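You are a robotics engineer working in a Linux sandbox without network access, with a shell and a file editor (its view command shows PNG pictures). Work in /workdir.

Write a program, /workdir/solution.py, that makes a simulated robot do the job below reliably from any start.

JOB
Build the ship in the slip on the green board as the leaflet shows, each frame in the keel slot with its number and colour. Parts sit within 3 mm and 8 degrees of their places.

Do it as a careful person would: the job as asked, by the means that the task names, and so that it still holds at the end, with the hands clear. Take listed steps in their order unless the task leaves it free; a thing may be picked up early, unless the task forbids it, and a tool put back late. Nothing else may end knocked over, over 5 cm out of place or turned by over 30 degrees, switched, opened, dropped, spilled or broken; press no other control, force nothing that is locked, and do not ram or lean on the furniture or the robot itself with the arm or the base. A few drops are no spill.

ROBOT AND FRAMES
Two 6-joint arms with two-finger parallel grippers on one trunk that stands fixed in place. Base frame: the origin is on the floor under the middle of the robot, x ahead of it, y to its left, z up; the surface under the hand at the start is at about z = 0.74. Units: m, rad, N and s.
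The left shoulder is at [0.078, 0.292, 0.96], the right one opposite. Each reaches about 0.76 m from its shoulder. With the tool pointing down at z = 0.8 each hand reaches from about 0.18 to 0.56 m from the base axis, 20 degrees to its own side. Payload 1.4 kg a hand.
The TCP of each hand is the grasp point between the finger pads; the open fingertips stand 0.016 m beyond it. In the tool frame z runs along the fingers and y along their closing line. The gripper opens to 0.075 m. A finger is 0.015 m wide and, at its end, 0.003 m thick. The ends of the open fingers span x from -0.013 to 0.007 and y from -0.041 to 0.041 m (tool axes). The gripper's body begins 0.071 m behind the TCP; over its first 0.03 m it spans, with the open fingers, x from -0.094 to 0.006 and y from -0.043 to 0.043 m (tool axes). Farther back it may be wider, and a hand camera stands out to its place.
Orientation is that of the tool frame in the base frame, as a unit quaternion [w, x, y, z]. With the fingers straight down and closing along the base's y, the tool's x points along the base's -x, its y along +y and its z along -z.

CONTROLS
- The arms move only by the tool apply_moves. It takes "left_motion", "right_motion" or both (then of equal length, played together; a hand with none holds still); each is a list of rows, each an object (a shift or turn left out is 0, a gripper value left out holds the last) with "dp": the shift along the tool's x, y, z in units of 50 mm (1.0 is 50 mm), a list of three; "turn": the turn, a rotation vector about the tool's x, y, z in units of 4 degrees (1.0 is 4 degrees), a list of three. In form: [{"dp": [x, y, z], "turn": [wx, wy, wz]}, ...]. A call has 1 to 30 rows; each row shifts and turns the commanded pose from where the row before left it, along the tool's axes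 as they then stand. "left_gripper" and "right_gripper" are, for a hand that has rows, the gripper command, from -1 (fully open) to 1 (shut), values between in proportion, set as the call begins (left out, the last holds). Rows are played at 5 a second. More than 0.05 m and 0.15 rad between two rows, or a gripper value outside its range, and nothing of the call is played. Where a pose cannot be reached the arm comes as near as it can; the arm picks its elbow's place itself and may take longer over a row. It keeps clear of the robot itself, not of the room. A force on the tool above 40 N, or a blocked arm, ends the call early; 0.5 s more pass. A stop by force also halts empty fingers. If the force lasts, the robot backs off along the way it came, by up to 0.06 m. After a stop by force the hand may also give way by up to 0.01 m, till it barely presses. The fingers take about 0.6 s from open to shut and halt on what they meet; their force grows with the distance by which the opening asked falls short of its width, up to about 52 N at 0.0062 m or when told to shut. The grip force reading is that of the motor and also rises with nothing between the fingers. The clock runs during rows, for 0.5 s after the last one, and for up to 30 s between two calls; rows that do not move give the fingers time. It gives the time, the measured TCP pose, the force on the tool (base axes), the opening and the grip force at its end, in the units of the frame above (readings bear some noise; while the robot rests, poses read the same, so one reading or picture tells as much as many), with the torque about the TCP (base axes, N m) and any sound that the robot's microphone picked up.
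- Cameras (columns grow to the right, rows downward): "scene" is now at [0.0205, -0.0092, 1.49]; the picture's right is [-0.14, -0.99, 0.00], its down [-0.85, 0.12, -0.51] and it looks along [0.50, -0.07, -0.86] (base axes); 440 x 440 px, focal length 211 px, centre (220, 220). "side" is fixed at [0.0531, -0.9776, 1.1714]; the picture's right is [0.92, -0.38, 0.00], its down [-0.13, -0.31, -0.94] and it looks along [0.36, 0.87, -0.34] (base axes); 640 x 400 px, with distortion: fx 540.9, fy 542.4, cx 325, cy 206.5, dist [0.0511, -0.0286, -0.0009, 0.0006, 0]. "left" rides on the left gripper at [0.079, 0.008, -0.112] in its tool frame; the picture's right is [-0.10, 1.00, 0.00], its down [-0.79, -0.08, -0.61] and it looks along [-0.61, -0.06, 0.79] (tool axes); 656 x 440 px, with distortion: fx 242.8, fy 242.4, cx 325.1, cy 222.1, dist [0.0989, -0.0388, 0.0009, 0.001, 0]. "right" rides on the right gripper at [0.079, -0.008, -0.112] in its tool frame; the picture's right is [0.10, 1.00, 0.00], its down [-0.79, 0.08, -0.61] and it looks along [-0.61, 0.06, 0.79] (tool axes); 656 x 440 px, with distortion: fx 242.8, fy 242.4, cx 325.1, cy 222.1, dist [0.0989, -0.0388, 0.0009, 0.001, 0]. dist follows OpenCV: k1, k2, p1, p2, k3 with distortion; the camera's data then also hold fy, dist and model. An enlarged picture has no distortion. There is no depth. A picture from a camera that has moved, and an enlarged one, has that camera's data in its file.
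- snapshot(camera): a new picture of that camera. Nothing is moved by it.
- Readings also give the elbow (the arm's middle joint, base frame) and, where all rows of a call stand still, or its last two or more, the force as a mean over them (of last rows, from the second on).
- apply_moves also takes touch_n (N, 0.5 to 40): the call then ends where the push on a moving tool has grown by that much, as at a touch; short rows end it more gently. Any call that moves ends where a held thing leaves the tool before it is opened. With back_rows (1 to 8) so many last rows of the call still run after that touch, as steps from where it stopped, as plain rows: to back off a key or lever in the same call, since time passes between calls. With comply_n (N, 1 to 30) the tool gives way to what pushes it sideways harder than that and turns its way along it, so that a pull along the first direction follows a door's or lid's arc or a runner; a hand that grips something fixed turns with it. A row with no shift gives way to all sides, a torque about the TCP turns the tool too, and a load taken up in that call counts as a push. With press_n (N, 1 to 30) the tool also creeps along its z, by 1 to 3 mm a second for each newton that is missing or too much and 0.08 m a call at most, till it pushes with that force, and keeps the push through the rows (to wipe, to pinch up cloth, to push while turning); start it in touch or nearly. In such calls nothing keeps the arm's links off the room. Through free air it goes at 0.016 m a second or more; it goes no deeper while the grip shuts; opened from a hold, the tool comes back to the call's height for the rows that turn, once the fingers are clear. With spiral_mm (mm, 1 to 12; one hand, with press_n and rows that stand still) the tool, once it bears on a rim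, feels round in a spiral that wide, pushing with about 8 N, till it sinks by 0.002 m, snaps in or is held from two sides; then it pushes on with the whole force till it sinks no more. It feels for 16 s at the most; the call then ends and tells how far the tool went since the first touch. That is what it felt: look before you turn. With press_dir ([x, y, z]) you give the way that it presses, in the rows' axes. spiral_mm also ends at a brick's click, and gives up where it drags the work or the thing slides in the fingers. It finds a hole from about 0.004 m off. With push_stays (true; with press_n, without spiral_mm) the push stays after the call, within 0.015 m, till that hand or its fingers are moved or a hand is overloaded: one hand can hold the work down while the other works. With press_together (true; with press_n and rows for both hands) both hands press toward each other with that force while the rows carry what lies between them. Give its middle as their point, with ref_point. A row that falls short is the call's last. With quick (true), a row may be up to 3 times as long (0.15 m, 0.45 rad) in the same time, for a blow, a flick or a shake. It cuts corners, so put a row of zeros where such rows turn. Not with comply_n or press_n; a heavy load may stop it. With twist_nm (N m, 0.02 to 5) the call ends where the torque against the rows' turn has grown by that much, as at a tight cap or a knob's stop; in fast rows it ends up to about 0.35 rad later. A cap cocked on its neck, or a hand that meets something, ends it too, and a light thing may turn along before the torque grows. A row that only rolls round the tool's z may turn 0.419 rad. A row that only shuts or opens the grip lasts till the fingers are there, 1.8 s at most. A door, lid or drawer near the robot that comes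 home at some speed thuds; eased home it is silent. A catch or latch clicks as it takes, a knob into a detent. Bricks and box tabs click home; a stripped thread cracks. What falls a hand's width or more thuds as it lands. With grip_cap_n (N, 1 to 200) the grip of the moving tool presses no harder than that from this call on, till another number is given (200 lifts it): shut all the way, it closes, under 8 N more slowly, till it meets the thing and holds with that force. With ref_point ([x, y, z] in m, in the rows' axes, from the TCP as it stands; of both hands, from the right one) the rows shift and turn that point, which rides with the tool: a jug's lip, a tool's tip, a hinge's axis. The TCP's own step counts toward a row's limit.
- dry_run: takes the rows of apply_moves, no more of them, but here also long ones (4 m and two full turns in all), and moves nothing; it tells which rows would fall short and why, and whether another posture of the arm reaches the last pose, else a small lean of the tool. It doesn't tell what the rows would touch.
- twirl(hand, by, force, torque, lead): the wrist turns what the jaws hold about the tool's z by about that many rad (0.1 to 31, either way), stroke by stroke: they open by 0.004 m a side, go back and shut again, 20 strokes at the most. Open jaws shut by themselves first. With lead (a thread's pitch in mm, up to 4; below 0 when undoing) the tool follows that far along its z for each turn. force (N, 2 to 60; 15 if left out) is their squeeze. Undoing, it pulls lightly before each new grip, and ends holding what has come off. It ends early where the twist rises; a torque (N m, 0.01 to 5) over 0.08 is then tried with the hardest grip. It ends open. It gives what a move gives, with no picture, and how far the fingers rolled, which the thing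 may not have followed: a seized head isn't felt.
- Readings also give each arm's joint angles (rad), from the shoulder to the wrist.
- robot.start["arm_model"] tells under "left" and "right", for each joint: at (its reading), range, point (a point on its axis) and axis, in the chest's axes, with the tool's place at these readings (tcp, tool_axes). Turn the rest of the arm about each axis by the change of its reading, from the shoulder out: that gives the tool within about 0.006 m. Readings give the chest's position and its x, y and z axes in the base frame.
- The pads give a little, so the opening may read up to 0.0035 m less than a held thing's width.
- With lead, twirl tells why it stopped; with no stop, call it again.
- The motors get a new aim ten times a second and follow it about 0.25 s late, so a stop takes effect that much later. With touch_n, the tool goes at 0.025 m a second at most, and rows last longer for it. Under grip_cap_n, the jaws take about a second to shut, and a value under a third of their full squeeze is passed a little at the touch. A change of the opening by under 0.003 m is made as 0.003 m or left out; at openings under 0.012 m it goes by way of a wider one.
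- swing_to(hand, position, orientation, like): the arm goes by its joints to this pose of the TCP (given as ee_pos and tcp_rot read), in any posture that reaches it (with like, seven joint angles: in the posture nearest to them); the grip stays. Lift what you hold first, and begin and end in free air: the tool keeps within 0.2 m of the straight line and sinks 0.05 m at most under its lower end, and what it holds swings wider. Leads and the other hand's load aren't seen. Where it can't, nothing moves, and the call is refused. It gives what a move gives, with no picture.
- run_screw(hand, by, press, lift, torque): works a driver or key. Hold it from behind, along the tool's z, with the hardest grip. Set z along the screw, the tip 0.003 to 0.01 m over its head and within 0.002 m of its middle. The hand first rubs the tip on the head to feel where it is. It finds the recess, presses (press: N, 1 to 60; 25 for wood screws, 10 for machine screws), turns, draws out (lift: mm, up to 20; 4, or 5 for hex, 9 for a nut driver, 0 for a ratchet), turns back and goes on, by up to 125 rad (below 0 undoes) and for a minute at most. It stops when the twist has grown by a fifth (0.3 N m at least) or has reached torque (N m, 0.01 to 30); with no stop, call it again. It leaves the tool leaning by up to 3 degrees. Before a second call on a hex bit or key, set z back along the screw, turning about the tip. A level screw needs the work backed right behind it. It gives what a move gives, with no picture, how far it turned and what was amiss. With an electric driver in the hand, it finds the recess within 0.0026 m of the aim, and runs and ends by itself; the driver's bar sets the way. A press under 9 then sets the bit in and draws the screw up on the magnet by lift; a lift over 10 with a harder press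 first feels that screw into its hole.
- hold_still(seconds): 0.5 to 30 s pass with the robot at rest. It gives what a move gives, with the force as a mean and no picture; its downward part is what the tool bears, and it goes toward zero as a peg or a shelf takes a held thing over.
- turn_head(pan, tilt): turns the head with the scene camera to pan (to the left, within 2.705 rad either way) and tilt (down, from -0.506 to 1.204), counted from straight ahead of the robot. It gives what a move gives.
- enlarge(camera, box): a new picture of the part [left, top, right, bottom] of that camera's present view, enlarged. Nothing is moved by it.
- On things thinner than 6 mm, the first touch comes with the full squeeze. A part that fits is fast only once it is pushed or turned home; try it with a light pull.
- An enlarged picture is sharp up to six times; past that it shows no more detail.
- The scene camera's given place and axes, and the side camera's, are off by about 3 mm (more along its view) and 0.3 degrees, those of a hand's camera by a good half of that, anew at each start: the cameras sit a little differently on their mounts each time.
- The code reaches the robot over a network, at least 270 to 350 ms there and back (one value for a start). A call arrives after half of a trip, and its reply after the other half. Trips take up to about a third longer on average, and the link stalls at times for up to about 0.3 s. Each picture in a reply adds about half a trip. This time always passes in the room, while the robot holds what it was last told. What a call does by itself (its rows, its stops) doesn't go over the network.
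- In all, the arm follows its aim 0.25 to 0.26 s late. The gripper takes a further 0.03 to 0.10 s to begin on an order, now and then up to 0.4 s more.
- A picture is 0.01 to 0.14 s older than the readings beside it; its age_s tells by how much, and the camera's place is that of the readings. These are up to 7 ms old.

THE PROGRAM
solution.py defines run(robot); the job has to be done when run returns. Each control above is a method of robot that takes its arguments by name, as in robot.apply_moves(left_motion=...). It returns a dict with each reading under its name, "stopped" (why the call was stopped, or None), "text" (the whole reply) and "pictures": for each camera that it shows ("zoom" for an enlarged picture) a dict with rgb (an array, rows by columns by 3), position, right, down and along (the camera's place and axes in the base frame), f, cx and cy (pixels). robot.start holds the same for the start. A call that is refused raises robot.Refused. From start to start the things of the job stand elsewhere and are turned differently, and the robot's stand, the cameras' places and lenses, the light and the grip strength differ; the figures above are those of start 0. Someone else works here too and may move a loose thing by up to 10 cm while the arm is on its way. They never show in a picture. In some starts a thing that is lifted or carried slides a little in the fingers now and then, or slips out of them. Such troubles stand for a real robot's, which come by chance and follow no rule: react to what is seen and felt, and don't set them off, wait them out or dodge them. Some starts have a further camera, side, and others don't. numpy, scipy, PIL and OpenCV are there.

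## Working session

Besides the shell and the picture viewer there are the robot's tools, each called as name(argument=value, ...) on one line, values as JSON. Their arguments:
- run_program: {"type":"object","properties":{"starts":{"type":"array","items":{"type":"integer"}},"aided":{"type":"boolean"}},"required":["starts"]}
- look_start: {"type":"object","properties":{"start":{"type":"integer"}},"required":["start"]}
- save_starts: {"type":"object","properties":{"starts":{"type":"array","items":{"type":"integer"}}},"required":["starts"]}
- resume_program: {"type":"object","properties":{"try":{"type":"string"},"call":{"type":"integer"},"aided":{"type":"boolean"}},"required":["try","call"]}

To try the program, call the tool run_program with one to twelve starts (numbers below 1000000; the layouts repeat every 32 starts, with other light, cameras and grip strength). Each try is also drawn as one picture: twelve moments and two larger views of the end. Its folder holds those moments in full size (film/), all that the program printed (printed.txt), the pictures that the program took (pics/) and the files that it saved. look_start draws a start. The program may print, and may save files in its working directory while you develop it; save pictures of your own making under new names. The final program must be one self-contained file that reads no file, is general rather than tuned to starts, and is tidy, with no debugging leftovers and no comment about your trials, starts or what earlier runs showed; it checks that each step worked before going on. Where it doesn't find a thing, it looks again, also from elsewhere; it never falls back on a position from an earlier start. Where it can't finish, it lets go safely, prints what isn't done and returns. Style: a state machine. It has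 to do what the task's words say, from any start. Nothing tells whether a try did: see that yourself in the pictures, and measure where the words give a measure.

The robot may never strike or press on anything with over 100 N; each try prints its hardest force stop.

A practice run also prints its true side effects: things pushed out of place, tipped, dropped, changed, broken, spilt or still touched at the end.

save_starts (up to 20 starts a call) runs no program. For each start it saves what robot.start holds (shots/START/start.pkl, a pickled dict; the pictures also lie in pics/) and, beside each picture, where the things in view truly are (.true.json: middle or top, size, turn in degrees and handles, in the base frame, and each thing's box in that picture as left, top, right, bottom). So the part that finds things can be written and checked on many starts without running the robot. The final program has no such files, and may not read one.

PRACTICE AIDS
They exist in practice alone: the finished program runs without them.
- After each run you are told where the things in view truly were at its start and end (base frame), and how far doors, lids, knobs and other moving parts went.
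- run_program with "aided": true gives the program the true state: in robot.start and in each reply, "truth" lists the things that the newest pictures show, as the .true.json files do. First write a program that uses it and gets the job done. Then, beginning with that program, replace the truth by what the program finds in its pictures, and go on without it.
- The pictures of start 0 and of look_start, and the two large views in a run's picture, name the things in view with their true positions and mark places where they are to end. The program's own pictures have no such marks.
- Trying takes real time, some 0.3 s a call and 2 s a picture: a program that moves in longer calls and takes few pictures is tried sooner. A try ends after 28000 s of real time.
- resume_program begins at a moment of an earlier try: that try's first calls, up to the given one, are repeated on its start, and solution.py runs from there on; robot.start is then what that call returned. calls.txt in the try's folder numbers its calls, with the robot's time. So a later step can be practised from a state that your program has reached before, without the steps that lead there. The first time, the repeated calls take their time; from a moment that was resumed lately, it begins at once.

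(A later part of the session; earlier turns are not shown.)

```bash
cd /workdir && wc -l src/*.py && cat mk.sh build.sh && cat dbg.py
```

```text
   113 src/10_base.py
   149 src/20_shape.py
   306 src/30_kit.py
   339 src/40_vision.py
   245 src/50_arm.py
   115 src/55_room.py
   121 src/60_find.py
   157 src/65_bench.py
   161 src/70_plan.py
   453 src/80_build.py
  2159 total
#!/bin/bash
# [R="'030_start1',57,'approach'"] [D=0.2] [T=4500] mk.sh LIMIT: dev build with instrumentation
cd /workdir
ST=$(python3 - <<'P'
import re
s=open('src/80_build.py').read(); a=s.index('# --- states'); b=s.index('# ---',a+10)
print(re.findall(r'def (\w+)\(self\)',s[a:b]))
P
)
sed "s/__LIMIT__/${1:-19}/; s/__RESUME__/(${R})/; s/__DROPS__/${D:-0}/; s/__REAL__/${T:-4500}/; s/__STATES__/$ST/" dbg.py > v/dbg_.py
./build.sh v/dbg_.py
#!/bin/bash
# usage: build.sh [extra file]
cd /workdir; cat $(ls src/*.py | sort) $1 > solution.py; python3 -m py_compile solution.py && wc -l solution.py


# ---- development instrumentation
import os, time, pickle, traceback
LIMIT = int(os.environ.get('X', 0)) or __LIMIT__
RESUME = __RESUME__
DROPS = __DROPS__
REAL_LIMIT = __REAL__
_states = open('states.pkl', 'wb')
_log = open('log.txt', 'w', buffering=1)
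_looks = open('looks.pkl', 'wb'); _n = [0]; _moves = open('moves.pkl', 'wb')
np.set_printoptions(precision=1, suppress=True, linewidth=250)
def L(*a): print(*a, file=_log)
def _overlay(view, fit):
    im = np.clip(view.rgb, 0, 255).astype(np.uint8)[:, :, ::-1].copy()
    for m in fit.marks:
        if m.view is not view: continue
        for p, a in zip(view.project(apply(m.body.pose, m.own)), m.agreement()):
            c = (0, 0, 255) if a < 0.4 else ((255, 255, 0) if m.printed else ((255, 0, 0) if m.body not in fit.free else (255, 0, 255)))
            x, y = np.rint(p).astype(int); im[max(y, 0):y + 2, max(x, 0):x + 2] = c
    return im
class _Robot:
    def __init__(s, r): s.r, s.start, s.Refused, s.calls, s.last, s.drop = r, r.start, r.Refused, 0, r.start, None
    def __getattr__(s, k):
        def f(**kw):
            if k == 'apply_moves' and s.drop is not None:
                m = next(a for a in kw if a.endswith('motion')); n = int(s.drop * len(kw[m])); s.drop = None
                if n: f(**{m: kw[m][:n]})
                out = f(**{m: [{}] * 2, m.replace('motion', 'gripper'): 0.0 if s.last[m.replace('motion', 'grip_width')] < 0.02 else -1.0})
                out = f(**{m: [{}] * 4, m.replace('motion', 'gripper'): 1.0})
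                L('   INJECTED DROP'); return dict(out, stopped='the held thing left the tool')
            s.calls += 1; out = getattr(s.r, k)(**kw)
            if k != 'enlarge': pickle.dump((s.calls, k, kw, {a: b for a, b in out.items() if a != 'pictures'}), _moves); _moves.flush()
            if 'truth' in out: s.truth = out['truth']
            if k == 'apply_moves':
                s.last = out
                if out['stopped']: L('   STOP', out['stopped'])
            return out
        return f
def _nodes(B): return {'board': B.bench.board, 'slip': B.bench.slip, 'left': B.arms[0].tool, 'right': B.arms[1].tool, **{p.name: p for p in B.bench.parts}}
_PART, _ARM = 'seated failures astray merit unsearched tried'.split(), 'drift fresh lag command parked calibrated q width'.split()
def _snap(B, name):
    N = _nodes(B); key = {id(n): k for k, n in N.items()}; K = lambda n: key.get(id(n)); p = B.plan
    return dict(calls=B.robot.calls, state=name, nodes={k: (n.local, K(n.parent)) for k, n in N.items()}, head=B.bench.head and B.bench.head.local,
                parts={p.name: {a: copy.copy(getattr(p, a)) for a in _PART} for p in B.bench.parts},
                arms=[dict({k: copy.copy(getattr(a, k)) for k in _ARM}, error=a.linkage.error, doubt=a.linkage.doubt, camera=a.camera.local) for a in B.arms],
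                arm=B.arm and B.arm.hand, part=K(B.part), anchor=B.anchor, aim=B.aim.copy(), fetched=[K(p) for p in B.fetched],
                plan=p and (p.cost, p.arm.hand, p.grip, p.width, (K(p.place.host), *p.place[1:])))
def _restore(B, S):
    N = _nodes(B); A = {a.hand: a for a in B.arms}
    for k, (local, parent) in S['nodes'].items(): N[k].local, N[k].parent = local, N.get(parent)
    if S['head'] is not None: B.bench.head = Node(S['head'])
    for k, d in S['parts'].items(): N[k].__dict__.update(d)
    for a, d in zip(B.arms, S['arms']):
        d = dict(d); a.linkage.error, a.linkage.doubt, a.camera.local = d.pop('error'), d.pop('doubt'), d.pop('camera'); a.__dict__.update(d)
        for finger, side in zip(a.fingers, (1, -1)): finger.local = pose((0, side * a.width / 2, 0))
    B.arm, B.part, B.anchor, B.aim, B.fetched = A.get(S['arm']), N.get(S['part']), S['anchor'], S['aim'], [N[k] for k in S['fetched']]
    if S['plan']: c, h, g, w, pl = S['plan']; B.plan = Plan(c, A[h], g, w, Place(N[pl[0]], *pl[1:]))
def _load(run, calls, state=None):
    with open(f'/workdir/runs/{run}/states.pkl', 'rb') as f:
        while True:
            S = pickle.load(f)
            if S['calls'] == calls and state in (None, S['state']): return S
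def _wrap(B):
    global Fit
    F0 = Fit
    class Fit(F0):
        def __init__(s, views, bodies, watched, free, reaches, starts=24):
            super().__init__(views, bodies, watched, free, reaches, starts)
            arm = next((a for a in B.arms if a.tool in free), None)
            if not arm and views and views[0].camera is B.bench.head and B.bench.parts[0] in free:
                _n[0] += 1; cv2.imwrite(f'f{_n[0]:03d}.jpg', _overlay(views[0], s), [1, 85])
                L(f'   f{_n[0]:03d} head', *[f'| {getattr(n, "name", "cam")} {s.support([n])[0]:.2f}/{s.support([n])[1]} {pose_twist(inv(s.base[n]) @ n.local) / np.repeat([MM, DEG], 3)}' for n in free])
            if arm and len(free) > 1:
                _n[0] += 1; cv2.imwrite(f'f{_n[0]:03d}.jpg', _overlay(views[0], s), [1, 85])
                for v in views[1:]: cv2.imwrite(f'{"w" if v.camera is arm.camera else "h"}{_n[0]:03d}.jpg', _overlay(v, s), [1, 85])
                if 0: pickle.dump((_n[0], B.robot.calls, B.part.name, views[0].f, views[0].centre, views[0].gain, views[0].camera.pose, cv2.imencode('.jpg', np.clip(views[0].rgb, 0, 255).astype(np.uint8), [1, 95])[1], {**{p.name: p.pose for p in B.bench.known_parts()}, 'board': B.bench.board.pose, 'f0': arm.fingers[0].pose, 'f1': arm.fingers[1].pose}, B.anchor is not None), _looks); _looks.flush()
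                t = pose_twist(inv(s.base[arm.tool]) @ arm.tool.local)
                st = s.support(B.bench.landmarks + [p for p in B.bench.parts if p.seated], [v for v in views if v.camera is arm.camera])
                txt = f'   f{_n[0]:03d} v{len(views)} tool{t[:3] / MM}{t[3:] / DEG} st {st[0]:.2f}/{st[1]}'
                for node in free:
                    if node is not arm.tool and node is not B.bench.head:
                        t = pose_twist(inv(s.base[node]) @ node.local); su = s.support([node] if node is not arm.camera else arm.fingers, views[:1])
                        if su[1] or node is B.part: txt += f' | {getattr(node, "name", "cam")} {su[0]:.2f}/{su[1]} {t[:3] / MM}{t[3:] / DEG}'
                        if views[-1].camera is not arm.camera and node is B.part: su = s.support([node], views[-1:]); txt += f' head {su[0]:.2f}/{su[1]}'
                L(txt)
    def state(name):
        f = getattr(B, name)
        def g():
            L(f'[{B.robot.calls} t={B.robot.last.get("time", 0):.0f} real={time.time() - t0:.0f} cpu={time.process_time():.0f}] {name} {B.part.name if B.part else ""}')
            pickle.dump(_snap(B, name), _states); _states.flush()
            if name == 'choose' and (sum(p.seated for p in B.bench.parts) >= LIMIT + (LIMIT == 19) or time.time() - t0 > REAL_LIMIT): return B.finish
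            if name == 'carry' and DROPS and B.plan.place.host is B.part.host and B.part.name not in dropped and _rng.random() < DROPS:
                dropped.append(B.part.name); B.robot.drop = _rng.random()
            try: out = f()
            except Exception as e: L('   EXC', repr(e)); raise
            if name == 'check' and 'truth' in B.robot.__dict__:
                th = B.robot.truth; th = th['things'] if isinstance(th, dict) else th
                me = apply(B.part.pose, B.part.shape.middle); t = min(th, key=lambda t: norm(t['centre'] - me))
                L('   TRUTH', t['name'], t['centre'], t.get('foot_top_z'), t['yaw'], t['tilt'], 'mine', me / MM)
            if name == 'survey':
                L('   missing', [f'{p.name} {p.merit:.2f}' for p in B.bench.parts if p.merit < SURE and not p.seated])
            if name == 'comb': L(f'   merit {B.part.merit:.2f}', apply(B.part.pose, B.part.shape.middle) / MM, f'tilt {tilt_of(B.part.pose) / DEG:.0f}')
            if name == 'choose' and B.plan and out.__name__ in ('approach', 'calibrate'):
                p = B.plan; L(f'   plan {B.part.name} {p.arm.hand} cost {p.cost:.1f} spot {apply(p.grip, PAD) / MM} lean {np.degrees(np.arcsin(-p.grip[2, 0])):.0f} to {getattr(p.place.host, "name", "board/slip")} {p.place.local[:3, 3] / MM}')
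            return out
        g.__name__ = name; setattr(B, name, g)
    t0 = time.time(); dropped = []; _rng = np.random.default_rng()
    for name in __STATES__: state(name)
    sw0 = B.bench.sway
    def sway(m): out = sw0(m); L(f'   SWAY {m.name} {out / MM:.1f}'); return out
    B.bench.sway = sway
    tb0 = B.take_bearings
    def take_bearings(*a):
        T = B.arm.tool.local; v = tb0(*a); d = (B.arm.tool.local - T)[:3, 3] / MM
        if norm(d) > 8: L('   BEARINGS', d)
        return v
    B.take_bearings = take_bearings
    dp0 = B.depth
    def depth():
        B.gaps = off0
        try: return dp0()
        finally: B.gaps = gaps
    B.depth = depth
    off0 = B.gaps; ta0 = B.tool_at; gate = [0]
    def tool_at(g): gate[0] = g[0]; return ta0(g)
    def gaps():
        g = off0(); pl = B.plan.place; t = pose_twist(inv(pl.host.pose @ pl.local) @ B.part.pose); G = g / MM; long = np.ptp(B.part.kind.ends)
        if gate[1:] != [_n[0]]: L(f'      gate {gate[0]:g} f{_n[0]:03d} {G[0]}{G[1] if long else ""} r{t[3:] / DEG} aim {B.aim[:1 + bool(long), :2].ravel() / MM} d {(B.arm.aimed_pose() - B.arm.tool.pose)[:3, 3] / MM} F {np.array(B.robot.last[B.arm.hand + "_force"])} w {B.arm.width / MM:.1f}')
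        gate[1:] = [_n[0]]
        return g
    B.gaps = gaps; B.tool_at = tool_at
def run(robot):
    if RESUME: robot.start = pickle.load(open(f'/workdir/runs/{RESUME[0]}/start.pkl', 'rb'))
    pickle.dump(robot.start, open('start.pkl', 'wb'))
    B = Builder(_Robot(robot)); _wrap(B)
    if RESUME:
        S = _load(*RESUME); _restore(B, S); B.robot.calls = S['calls']; first = B.prepare
        def prepare(): B.prepare = first; return getattr(B, S['state'])
        B.prepare = prepare
    try: B.run()
    except Exception as e: L(traceback.format_exc()); print('CRASH', repr(e))
```

```bash
cd /workdir && cat src/80_build.py
```

```text
# ----------------------------------------------------------------------------- the state machine

class Builder:
    """Builds the ship. Each state is a method that does one step, checks it, and returns the next state."""
    MOST_FAILURES = 7

    def __init__(self, robot):
        self.robot = robot
        self.bench = Workbench(robot)
        self.arms = [Arm(robot, hand) for hand in HANDS]
        self.arm = self.part = self.plan = None
        self.anchor = None                  # the held part's pose in the hand; None while the hand is empty
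        self.aim = np.zeros((2, 3))         # how far beside their places the held part's two ends are aimed
        self.fetched = []                   # parts that were brought into reach ahead of their turn
        self.mishaps = 0

    def run(self):
        state = self.prepare
        while state:
            try:
                state = state()
            except (Trouble, self.robot.Refused) as trouble:
                print(f"{state.__name__}: {trouble}")
                self.mishaps += 1
                state = self.recover if self.mishaps < 60 else None
        missing = [part.name for part in self.bench.parts if not part.seated]
        print("Not done: " + ", ".join(missing) if missing else "The ship is built.")

    # --- states

    def prepare(self):
        for arm in self.arms:
            arm.swing(arm.park_pose())
            arm.set_fingers(Arm.FULL_OPENING)
            arm.parked = True
        return self.survey

    def survey(self):
        self.park(self.arms)
        self.bench.survey(self.bench.overview())
        return self.choose

    def choose(self):
        waiting = [part for part in self.bench.parts if not part.seated]
        if not waiting:
            return self.inspect
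        if waiting[0].failures >= self.MOST_FAILURES:
            return self.finish
        untouched = len(waiting) == len(self.bench.parts)
        for part in waiting if untouched else waiting[:1]:
            if part.merit < SURE and part.unsearched:
                self.part = part
                return self.comb
        early = hemmed_in(self.bench, self.arms, self.fetched) if untouched else None
        self.part = early or waiting[0]
        if not self.part.found:
            return self.seek
        self.plan = make_plan(self.bench, self.arms, self.part, aside=bool(early))
        self.take(self.plan.arm)
        return self.approach if self.arm.calibrated else self.calibrate

    def calibrate(self):
        """Learns from a few looks at the board where the hand and its camera truly are."""
        arm, bench = self.arm, self.bench
        for x, y, z, yaw, lean in [(0.3, 0.14, 0.96, 0, 5), (0.32, 0.2, 0.92, -50, 5), (0.34, 0.02, 0.92, 35, 20)]:
            y = arm.side * y + 0.5 * bench.board.pose[1, 3]
            self.go(arm, pose((x, y, z), tool_turn(arm.side * yaw * DEG, lean * DEG)), Arm.FULL_OPENING)
            view, bodies = arm.view(), bench.bodies() + arm.fingers
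            if not arm.calibrated:
                match_colours(view, bodies, arm.tool, arm.doubt())
            free = {arm.tool: leeway(0.004, 1 * DEG), arm.camera: leeway(0.0015, 0)}
            fit = Fit([view], bodies, bench.landmarks + arm.fingers, free, [0.01, 0.004, 0.002, 0.001], 60)
            if fit.support(bench.landmarks)[0] > 0.42:
                arm.trust(fit.covariance(arm.tool))
                arm.calibrated = True
            else:
                fit.undo()
        if not arm.calibrated:
            raise Trouble(f"the {arm.hand} camera does not make out the board")
        return self.choose

    def approach(self):
        """Goes to just over the part and finds it in the hand's camera."""
        part, plan = self.part, self.plan
        self.go(self.arm, self.hover(), plan.width + SPARE)
        before, seen = part.pose, self.look_at_loose(0.003)
        if seen:
            part.merit = max(part.merit, SURE)
            if pose_gap(before, part.pose)[0] > 0.008:
                return self.choose
        part.tried.append(part.pose @ plan.grip)
        return self.grasp if seen else self.seek

    def grasp(self):
        arm, part, plan = self.arm, self.part, self.plan
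        arm.lower(part.pose @ plan.grip)
        if not self.look_at_loose(0.0015):
            arm.lift(0.045)
            return self.seek
        goal = raised(part.pose @ plan.grip, -0.0015 * bool(part.rest))
        if pose_gap(arm.tool.pose, goal)[0] > 0.002:
            arm.lower(goal)
        if pose_gap(arm.tool.pose, goal)[0] > 0.005:
            raise Trouble(f"the fingers do not get down to the {part.name}")
        arm.set_fingers(0)
        if not self.holds():
            raise Trouble(f"the fingers shut to {arm.width / MM:.1f} mm on the {part.name}")
        part.hang_on(arm.tool)
        self.anchor = part.local = squeezed(part, plan.grip)
        self.aim = np.zeros((2, 3))
        if self.depth() > 0:
            self.look_at_load(slack=1)
            return self.work_in
        arm.lift(0.035)
        self.look_at_load(slack=1, with_place=False)
        return self.carry

    def carry(self):
        self.aim = np.zeros((2, 3))
        self.go(self.arm, raised(self.tool_at(self.plan.place.gates[0]), 0.012))
        self.look_at_load(slack=1)
        return self.line_up

    def line_up(self):
        """Brings the part to just over its place."""
        gate = self.plan.place.gates[0]
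        self.aim[:] = self.bias() + self.groping(0)
        for attempt in range(8):
            self.arm.lower(self.tool_at(gate))
            self.look_at_load()
            if norm((self.gaps() - self.aim)[:, :2], axis=1).max() < 0.001 + 0.0003 * attempt:
                return self.work_in
        raise Trouble(f"the {self.part.name} cannot be lined up")

    def work_in(self):
        """Lowers the part from gate to gate. Where it lands on a rim, it is lifted a little and aimed anew.

        Once its place has caught it, lifting could pull the ship apart: it is only pushed, and then let go.
        """
        arm, gates = self.arm, self.plan.place.gates
        allowed = np.array(gates[1:]) * MM + 0.003 + 0.0012 * self.part.long
        level = pushes = hops = trim = 0
        offset = self.groping(0)
        for _ in range(40):
            gaps = self.gaps() - offset
            across = norm(gaps[:, :2], axis=1).max()
            before, level = level, 1 + (gaps[:, 2] < allowed).all(1).sum()
            if across > 0.007:
                break
            if level == len(gates) or (self.caught() and level <= before and pushes >= 2):
                return self.straighten if self.part.kind is MAST and self.plan.place.host is self.part.host else self.release
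            if level > before:
                pushes = hops = 0
                arm.glide(self.pressed(level, 0, gaps), Arm.CREEP)
            elif self.caught() or (level == before and not pushes and across < 0.0012):
                pushes += 1
                arm.glide(self.pressed(level, pushes, gaps), Arm.CREEP)
            else:
                pushes, hops = 0, hops + 1
                in_slot = self.part.is_frame and level > 1
                trim = np.clip(0.7 * trim - 0.4 * gaps, -0.002, 0.002) * (1, not in_slot, 0)
                offset = self.groping(hops)
                self.aim = self.bias() + offset + trim
                top = raised(self.tool_at(gates[level - 1]), 0.010 if level == 1 else 0.004)
                arm.descend(top, self.tool_at(gates[level]))
            self.look_at_load()
        raise Trouble(f"the {self.part.name} does not go in")

    def straighten(self):
        """Pressing may have canted the ship in its slip. It is drawn upright by the mast before that is let go."""
        arm, keel = self.arm, self.bench.parts[0]
        self.aim, trim = np.zeros((2, 3)), np.zeros(3)
        for attempt in range(6):
            keel.local = keel.seat
            goal = self.tool_at((0, 0))
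            miss = (goal - arm.tool.pose)[:3, 3] * (1, 1, 0)
            if attempt and norm(miss) < 0.0006 + 0.0001 * attempt:
                break
            trim = np.clip(trim + 0.8 * miss * bool(attempt), -0.004, 0.004)
            arm.glide(shifted(goal, trim), Arm.CREEP / 2)
            self.look_at_load()
        return self.release

    def release(self):
        arm, part, place = self.arm, self.part, self.plan.place
        arm.play(arm.eased())
        arm.set_fingers(self.plan.width + SPARE)
        part.hang_on(place.host)
        self.anchor, part.astray = None, False
        arm.lift(self.hover()[2, 3] - arm.tool.pose[2, 3] + 0.005)
        return self.check

    def check(self):
        """Looks whether the part is where it was meant to be put."""
        part, place = self.part, self.plan.place
        part.local = place.local
        if not self.look_at_loose(0.0015):
            return self.seek
        if place.host is part.host:
            middle = pose(part.shape.middle)
            shift, turn = pose_gap(part.local @ middle, place.local @ middle)
            if shift > 0.0035 or turn > 7 * DEG:
                raise Trouble(f"the {part.name} sits {shift / MM:.1f} mm and {turn / DEG:.1f} degrees off")
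            part.local, part.seated = part.local if part.is_frame else part.seat, True
        elif part is not next(part for part in self.bench.parts if not part.seated):
            self.fetched.append(part)
        return self.choose

    def inspect(self):
        """With the hands clear, looks whether the masts still stand plumb. One that leans is to be set right."""
        self.park(self.arms)
        for mast in (part for part in self.bench.parts if part.kind is MAST):
            sway = self.bench.sway(mast)
            if sway > 0.0025:
                print(f"inspect: the {mast.name} leans by {sway / MM:.1f} mm")
                mast.seated, mast.failures = False, mast.failures + 1
                return self.choose
        return self.finish

    def seek(self):
        """Starts the search for a part that is not where it was thought to be."""
        part = self.part
        part.hang_on(self.bench.board)
        part.merit, part.astray, part.failures = 0, True, part.failures + 1
        return self.survey

    def comb(self):
        """Looks for the part with a hand's camera, in the next of the areas where it may be."""
        bench, part = self.bench, self.part
        arm, T = viewpoint(bench, self.arms, part.unsearched[0][0])
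        if arm:
            self.take(arm)
            if not arm.calibrated:
                return self.calibrate
        spot, half = part.unsearched.pop(0)
        if arm:
            self.go(arm, T, Arm.FULL_OPENING)
            corners = np.c_[spot + half * [(1, 1), (1, -1), (-1, 1), (-1, -1)], np.zeros(4)]
            view = arm.view(apply(bench.board.pose, corners))
            self.look([view], {})
            bench.views.append(view.keep(arm.fingers))
            bench.find(part, (spot, half))
        return self.choose

    def recover(self):
        """Brings the arm back under control after a step that went wrong."""
        part, arm = self.part, self.arm
        if arm is None:
            return self.prepare
        part.failures += 1
        if self.anchor is not None and self.holds():
            if self.caught():
                return self.release
            arm.lift(max(self.depth(), 0) + 0.017)
            if part.failures > self.MOST_FAILURES + 2:
                return self.let_go
            return self.carry if part.failures % 2 and part.failures < self.MOST_FAILURES else self.set_down
        dropped, self.anchor = self.anchor is not None, None
        if not arm.parked:
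            arm.set_fingers(max(arm.width, self.plan.width + SPARE if self.plan else 0))
            arm.lift(0.035)
        return self.seek if dropped else self.choose

    def set_down(self):
        """Gives up this grip: the part is put on the board, to be taken anew."""
        self.plan = self.plan._replace(place=resting_place(self.bench, self.arm, self.part))
        return self.carry

    def let_go(self):
        """The last resort: lowers the part until it is about to touch something, and opens the hand."""
        arm, part = self.arm, self.part
        skin, drops = np.vstack([arm.skin(arm.width), apply(part.local, part.skin)]), np.arange(0, 0.3, 0.002)
        room = self.bench.relief(but=part).clearance(apply(raised(arm.tool.pose, -drops), skin))
        arm.glide(raised(arm.tool.pose, -drops[np.argmax(room < 0)]), 2 * Arm.CREEP)
        part.hang_on(self.bench.board)
        self.anchor = None
        arm.set_fingers(self.plan.width + SPARE)
        arm.lift(0.045)
        return self.finish

    def finish(self):
        self.park(self.arms)

    # --- moving

    def go(self, arm, T, opening=None):
        """Takes a clear way to a pose, with whatever the hand holds."""
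        held = self.part if self.anchor is not None and arm is self.arm else None
        skin = arm.skin(max(arm.width, opening or 0))
        if held:
            skin = np.vstack([skin, apply(held.local, held.skin)])
        goal = arm.linkage.solve(T[None])[0][0]
        if pose_gap(arm.linkage.true_pose(goal), T)[0] > 0.01:
            raise Trouble(f"the {arm.hand} arm cannot reach that far")
        arm.travel(find_path(arm, goal, skin, self.bench.relief(but=held)), 0.7 if held else 1, opening)

    def park(self, arms):
        for arm in arms:
            if not arm.parked:
                self.go(arm, arm.park_pose())
                arm.parked = True

    def take(self, arm):
        """Makes this the working arm, and gets the other out of its way."""
        self.park([other for other in self.arms if other is not arm])
        self.arm = arm

    def hover(self):
        """The tool's pose straight over its grip on the part, with the fingertips clear of the part."""
        T = self.part.pose @ self.plan.grip
        top = apply(self.part.pose, self.part.skin)[:, 2].max()
        return raised(T, top + 0.015 - apply(T, (0, 0, 0.016))[2])

    def ends(self):
        """The part's leading and trailing end as they are to lie, in the axes of its host."""
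        return apply(self.plan.place.local, self.part.ends(self.plan.grip))

    def gaps(self):
        """How far the two ends are from there."""
        return apply(inv(self.plan.place.host.pose) @ self.part.pose, self.part.ends(self.plan.grip)) - self.ends()

    def depth(self):
        """How far the part is below its first gate, if it is over its place."""
        gaps = self.gaps()
        return self.plan.place.gates[0][0] * MM - gaps[:, 2].min() if norm(gaps[:, :2], axis=1).max() < 0.012 else -1

    def caught(self):
        return self.depth() > 0 and self.gaps()[:, 2].max() < self.plan.place.caught * MM

    def bias(self):
        """A part that touches down is shoved outward by the yielding arm, so it is aimed a little inward."""
        return 0.001 * self.arm.inward() @ self.plan.place.host.pose[:3, :3] * (1, 1, 0)

    def groping(self, misses):
        """Where to try for the way in after so many misses. A frame tends to look nearer to the camera than it is."""
        if not self.part.is_frame:
            return RNG.normal(0, np.clip(misses - 3, 0, 5) * 0.00017, 3) * (1, 1, 0)
        to_camera = (inv(self.plan.place.host.pose) @ self.arm.tool.pose)[:3, 0] * (1, 1, 0)
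        return unit(to_camera) * MM * np.take([0.7, 0.7, 1.5, 2.3, 0.7, 3.2, -0.5, 2.3, 4.2, -1.7], misses, mode="wrap")

    def tool_at(self, gate):
        """The tool's pose that holds the part over its place, with its two ends at the gate's heights."""
        place, shifts = self.plan.place, self.aim + np.outer(gate, (0, 0, MM))
        return place.host.pose @ moving_ends(self.ends(), shifts) @ place.local @ inv(self.part.local)

    def pressed(self, level, pushes, gaps):
        """The tool's aim for pressing the part through a gate. It slants inward, or the part would wedge itself."""
        gates = np.array(self.plan.place.gates) * MM
        lead = min(0.2 * np.min(gates[level - 1] - gates[level]), 0.003) * (level == len(gates) - 1)
        down = max(0.002 + 0.003 * pushes - np.max(gaps[:, 2] - gates[level]), 0)
        return shifted(self.tool_at(gates[level] / MM), (lead + min(0.002 * pushes, 0.005 - lead)) * self.arm.inward() - (0, 0, down))

    def holds(self):
        return max(self.plan.width - 0.007, 0.0008) < self.arm.width < self.plan.width + 0.003

    # --- looking

    def look(self, views, subjects, reach=0.0):
        """Fits the tool, and the subjects within their leeway, to the hand's view and any further ones.

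        After a long move, or if the view shows too little that stands still, the hand's whole picture is added.
        """
        bench, arm = self.bench, self.arm
        steady = bench.landmarks + [part for part in bench.parts if part.seated]
        watched = steady + [part for part in subjects if part not in steady]
        free = {view.camera: leeway(0.0005, 0.03 * DEG) for view in views if view.camera is not arm.camera}
        free[bench.slip] = leeway((0.0005, 0.0005, 0), (0, 0, 0.15 * DEG))
        for host in (part for part in bench.parts if part.seated and part in (bench.parts[0], self.part.host)):
            host.local, free[host] = host.seat, host.play()
        for wide in (False, True)[arm.fresh:]:
            reaches = [max(reach, 0.008 if wide else 0.004), 0.003, 0.0015]
            doubt = arm.doubt() * (2 if wide and not arm.fresh else 1)
            own = views[:1] + ([self.take_bearings(steady, doubt)] if wide else [])
            fit = Fit(own + views[1:], bench.bodies() + arm.fingers, watched, {arm.tool: doubt, **free, **subjects}, reaches, 40)
            support, count = fit.support(steady, own)
            if support > (0.3 if wide else 0.45) and support * count > 40:
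                arm.trust(fit.covariance(arm.tool))
                return fit
            fit.undo()
        raise Trouble(f"the {arm.hand} camera does not make out the board")

    def take_bearings(self, steady, doubt):
        """Places the tool by the hand's whole picture. The board's grid fits a cell off too, so these are tried."""
        tool, view, bodies = self.arm.tool, self.arm.view(), self.bench.bodies() + self.arm.fingers
        results = [(0.3, tool.local)]
        Fit([view], bodies, steady, {tool: doubt}, [0.008, 0.003], 40)
        for T in shifted(tool.local, GRID * MM * np.array(list(itertools.product((0, -1, 1), (0, -1, 1), [0])))):
            tool.local = T
            results.append((Fit([view], bodies, steady, {tool: leeway(0.001, 0.2 * DEG)}, [0.002], 1).support()[0], T))
        tool.local = max(results, key=lambda result: result[0])[1]
        return view

    def look_at_loose(self, shift):
        """Whether the part is seen where it should be; its pose is set by what is seen."""
        part, expected = self.part, self.part.local
        views = [self.arm.view(np.vstack([apply(part.pose, part.skin), apply(self.arm.tool.pose, (0, 0, 0.016))]))]
        if part.parent is self.bench.board:
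            leeways = [self.bench.resting_leeway(part, shift, np.clip(1.5 * shift / part.size, 1 * DEG, 5 * DEG))]
        else:
            turn = np.clip(2 * shift / norm(part.shape.high - part.shape.low), 1.5 * DEG, 4 * DEG)
            leeways = [scale * part.leeway(0.7 * shift, turn, np.zeros(3)) for scale in (1, 3)]
        results = []
        for index, basis in enumerate(leeways):
            part.local = expected
            support = self.look(views, {part: basis}, 4 * shift * (1 + index)).support([part], views)[0]
            results.append((support - 0.06 * index, part.local))
            if support > 0.6:
                break
        support, part.local = max(results, key=lambda result: result[0])
        return support > 0.35

    def look_at_load(self, slack=0, with_place=True):
        """Measures how the part lies in the hand and, if asked, where its place is.

        With slack, or if it is not seen where it was, it may have slid in the fingers. A long part swivels
        between the pads, which the head's camera sees better than the hand's.
        """
        arm, part, place = self.arm, self.part, self.plan.place
        if not self.holds():
            raise Trouble(f"the {part.name} has left the hand")
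        points = apply(part.pose, part.skin)
        if with_place:
            points = np.vstack([points, apply(place.host.pose @ place.local, part.skin)])
        views = [arm.view(points)] + ([self.bench.head_view(points)] if part.long else [])
        results = []
        for scale in (1 + slack, 8):
            part.local = self.anchor
            fit = self.look(views, {part: part.slippage(scale)}, scale * 0.002 + 0.004 * part.long)
            support, count = fit.support([part], views[:1])
            moved = np.abs(fit.x[fit.spans[part]]).max() * scale > 2 - part.long
            results.append((support - 0.06 * len(results), part.local, moved or slack))
            if support > 0.5 and not slack:
                break
        support, part.local, moved = max(results, key=lambda result: result[0])
        if support < 0.25 and count > 20:
            part.local = self.anchor
            raise Trouble(f"the {part.name} is not seen in the hand")
        if moved:
            self.anchor = part.local


def squeezed(part, grip):
    """The part's pose in the hand once the fingers have shut and brought it between them."""
    spot, line = apply(grip, PAD), grip[:3, 1]
    if part.round or part.kind.widths is ALL_ROUND:
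        line = unit(part.local[1, :3] * (1, 1, 0))
    T = turned_about(apply(part.local, spot), np.cross(part.local[:3, :3] @ line, (0, 1, 0))) @ part.local
    return shifted(T, (0, -apply(T, spot)[1], 0))


def run(robot):
    Builder(robot).run()
```

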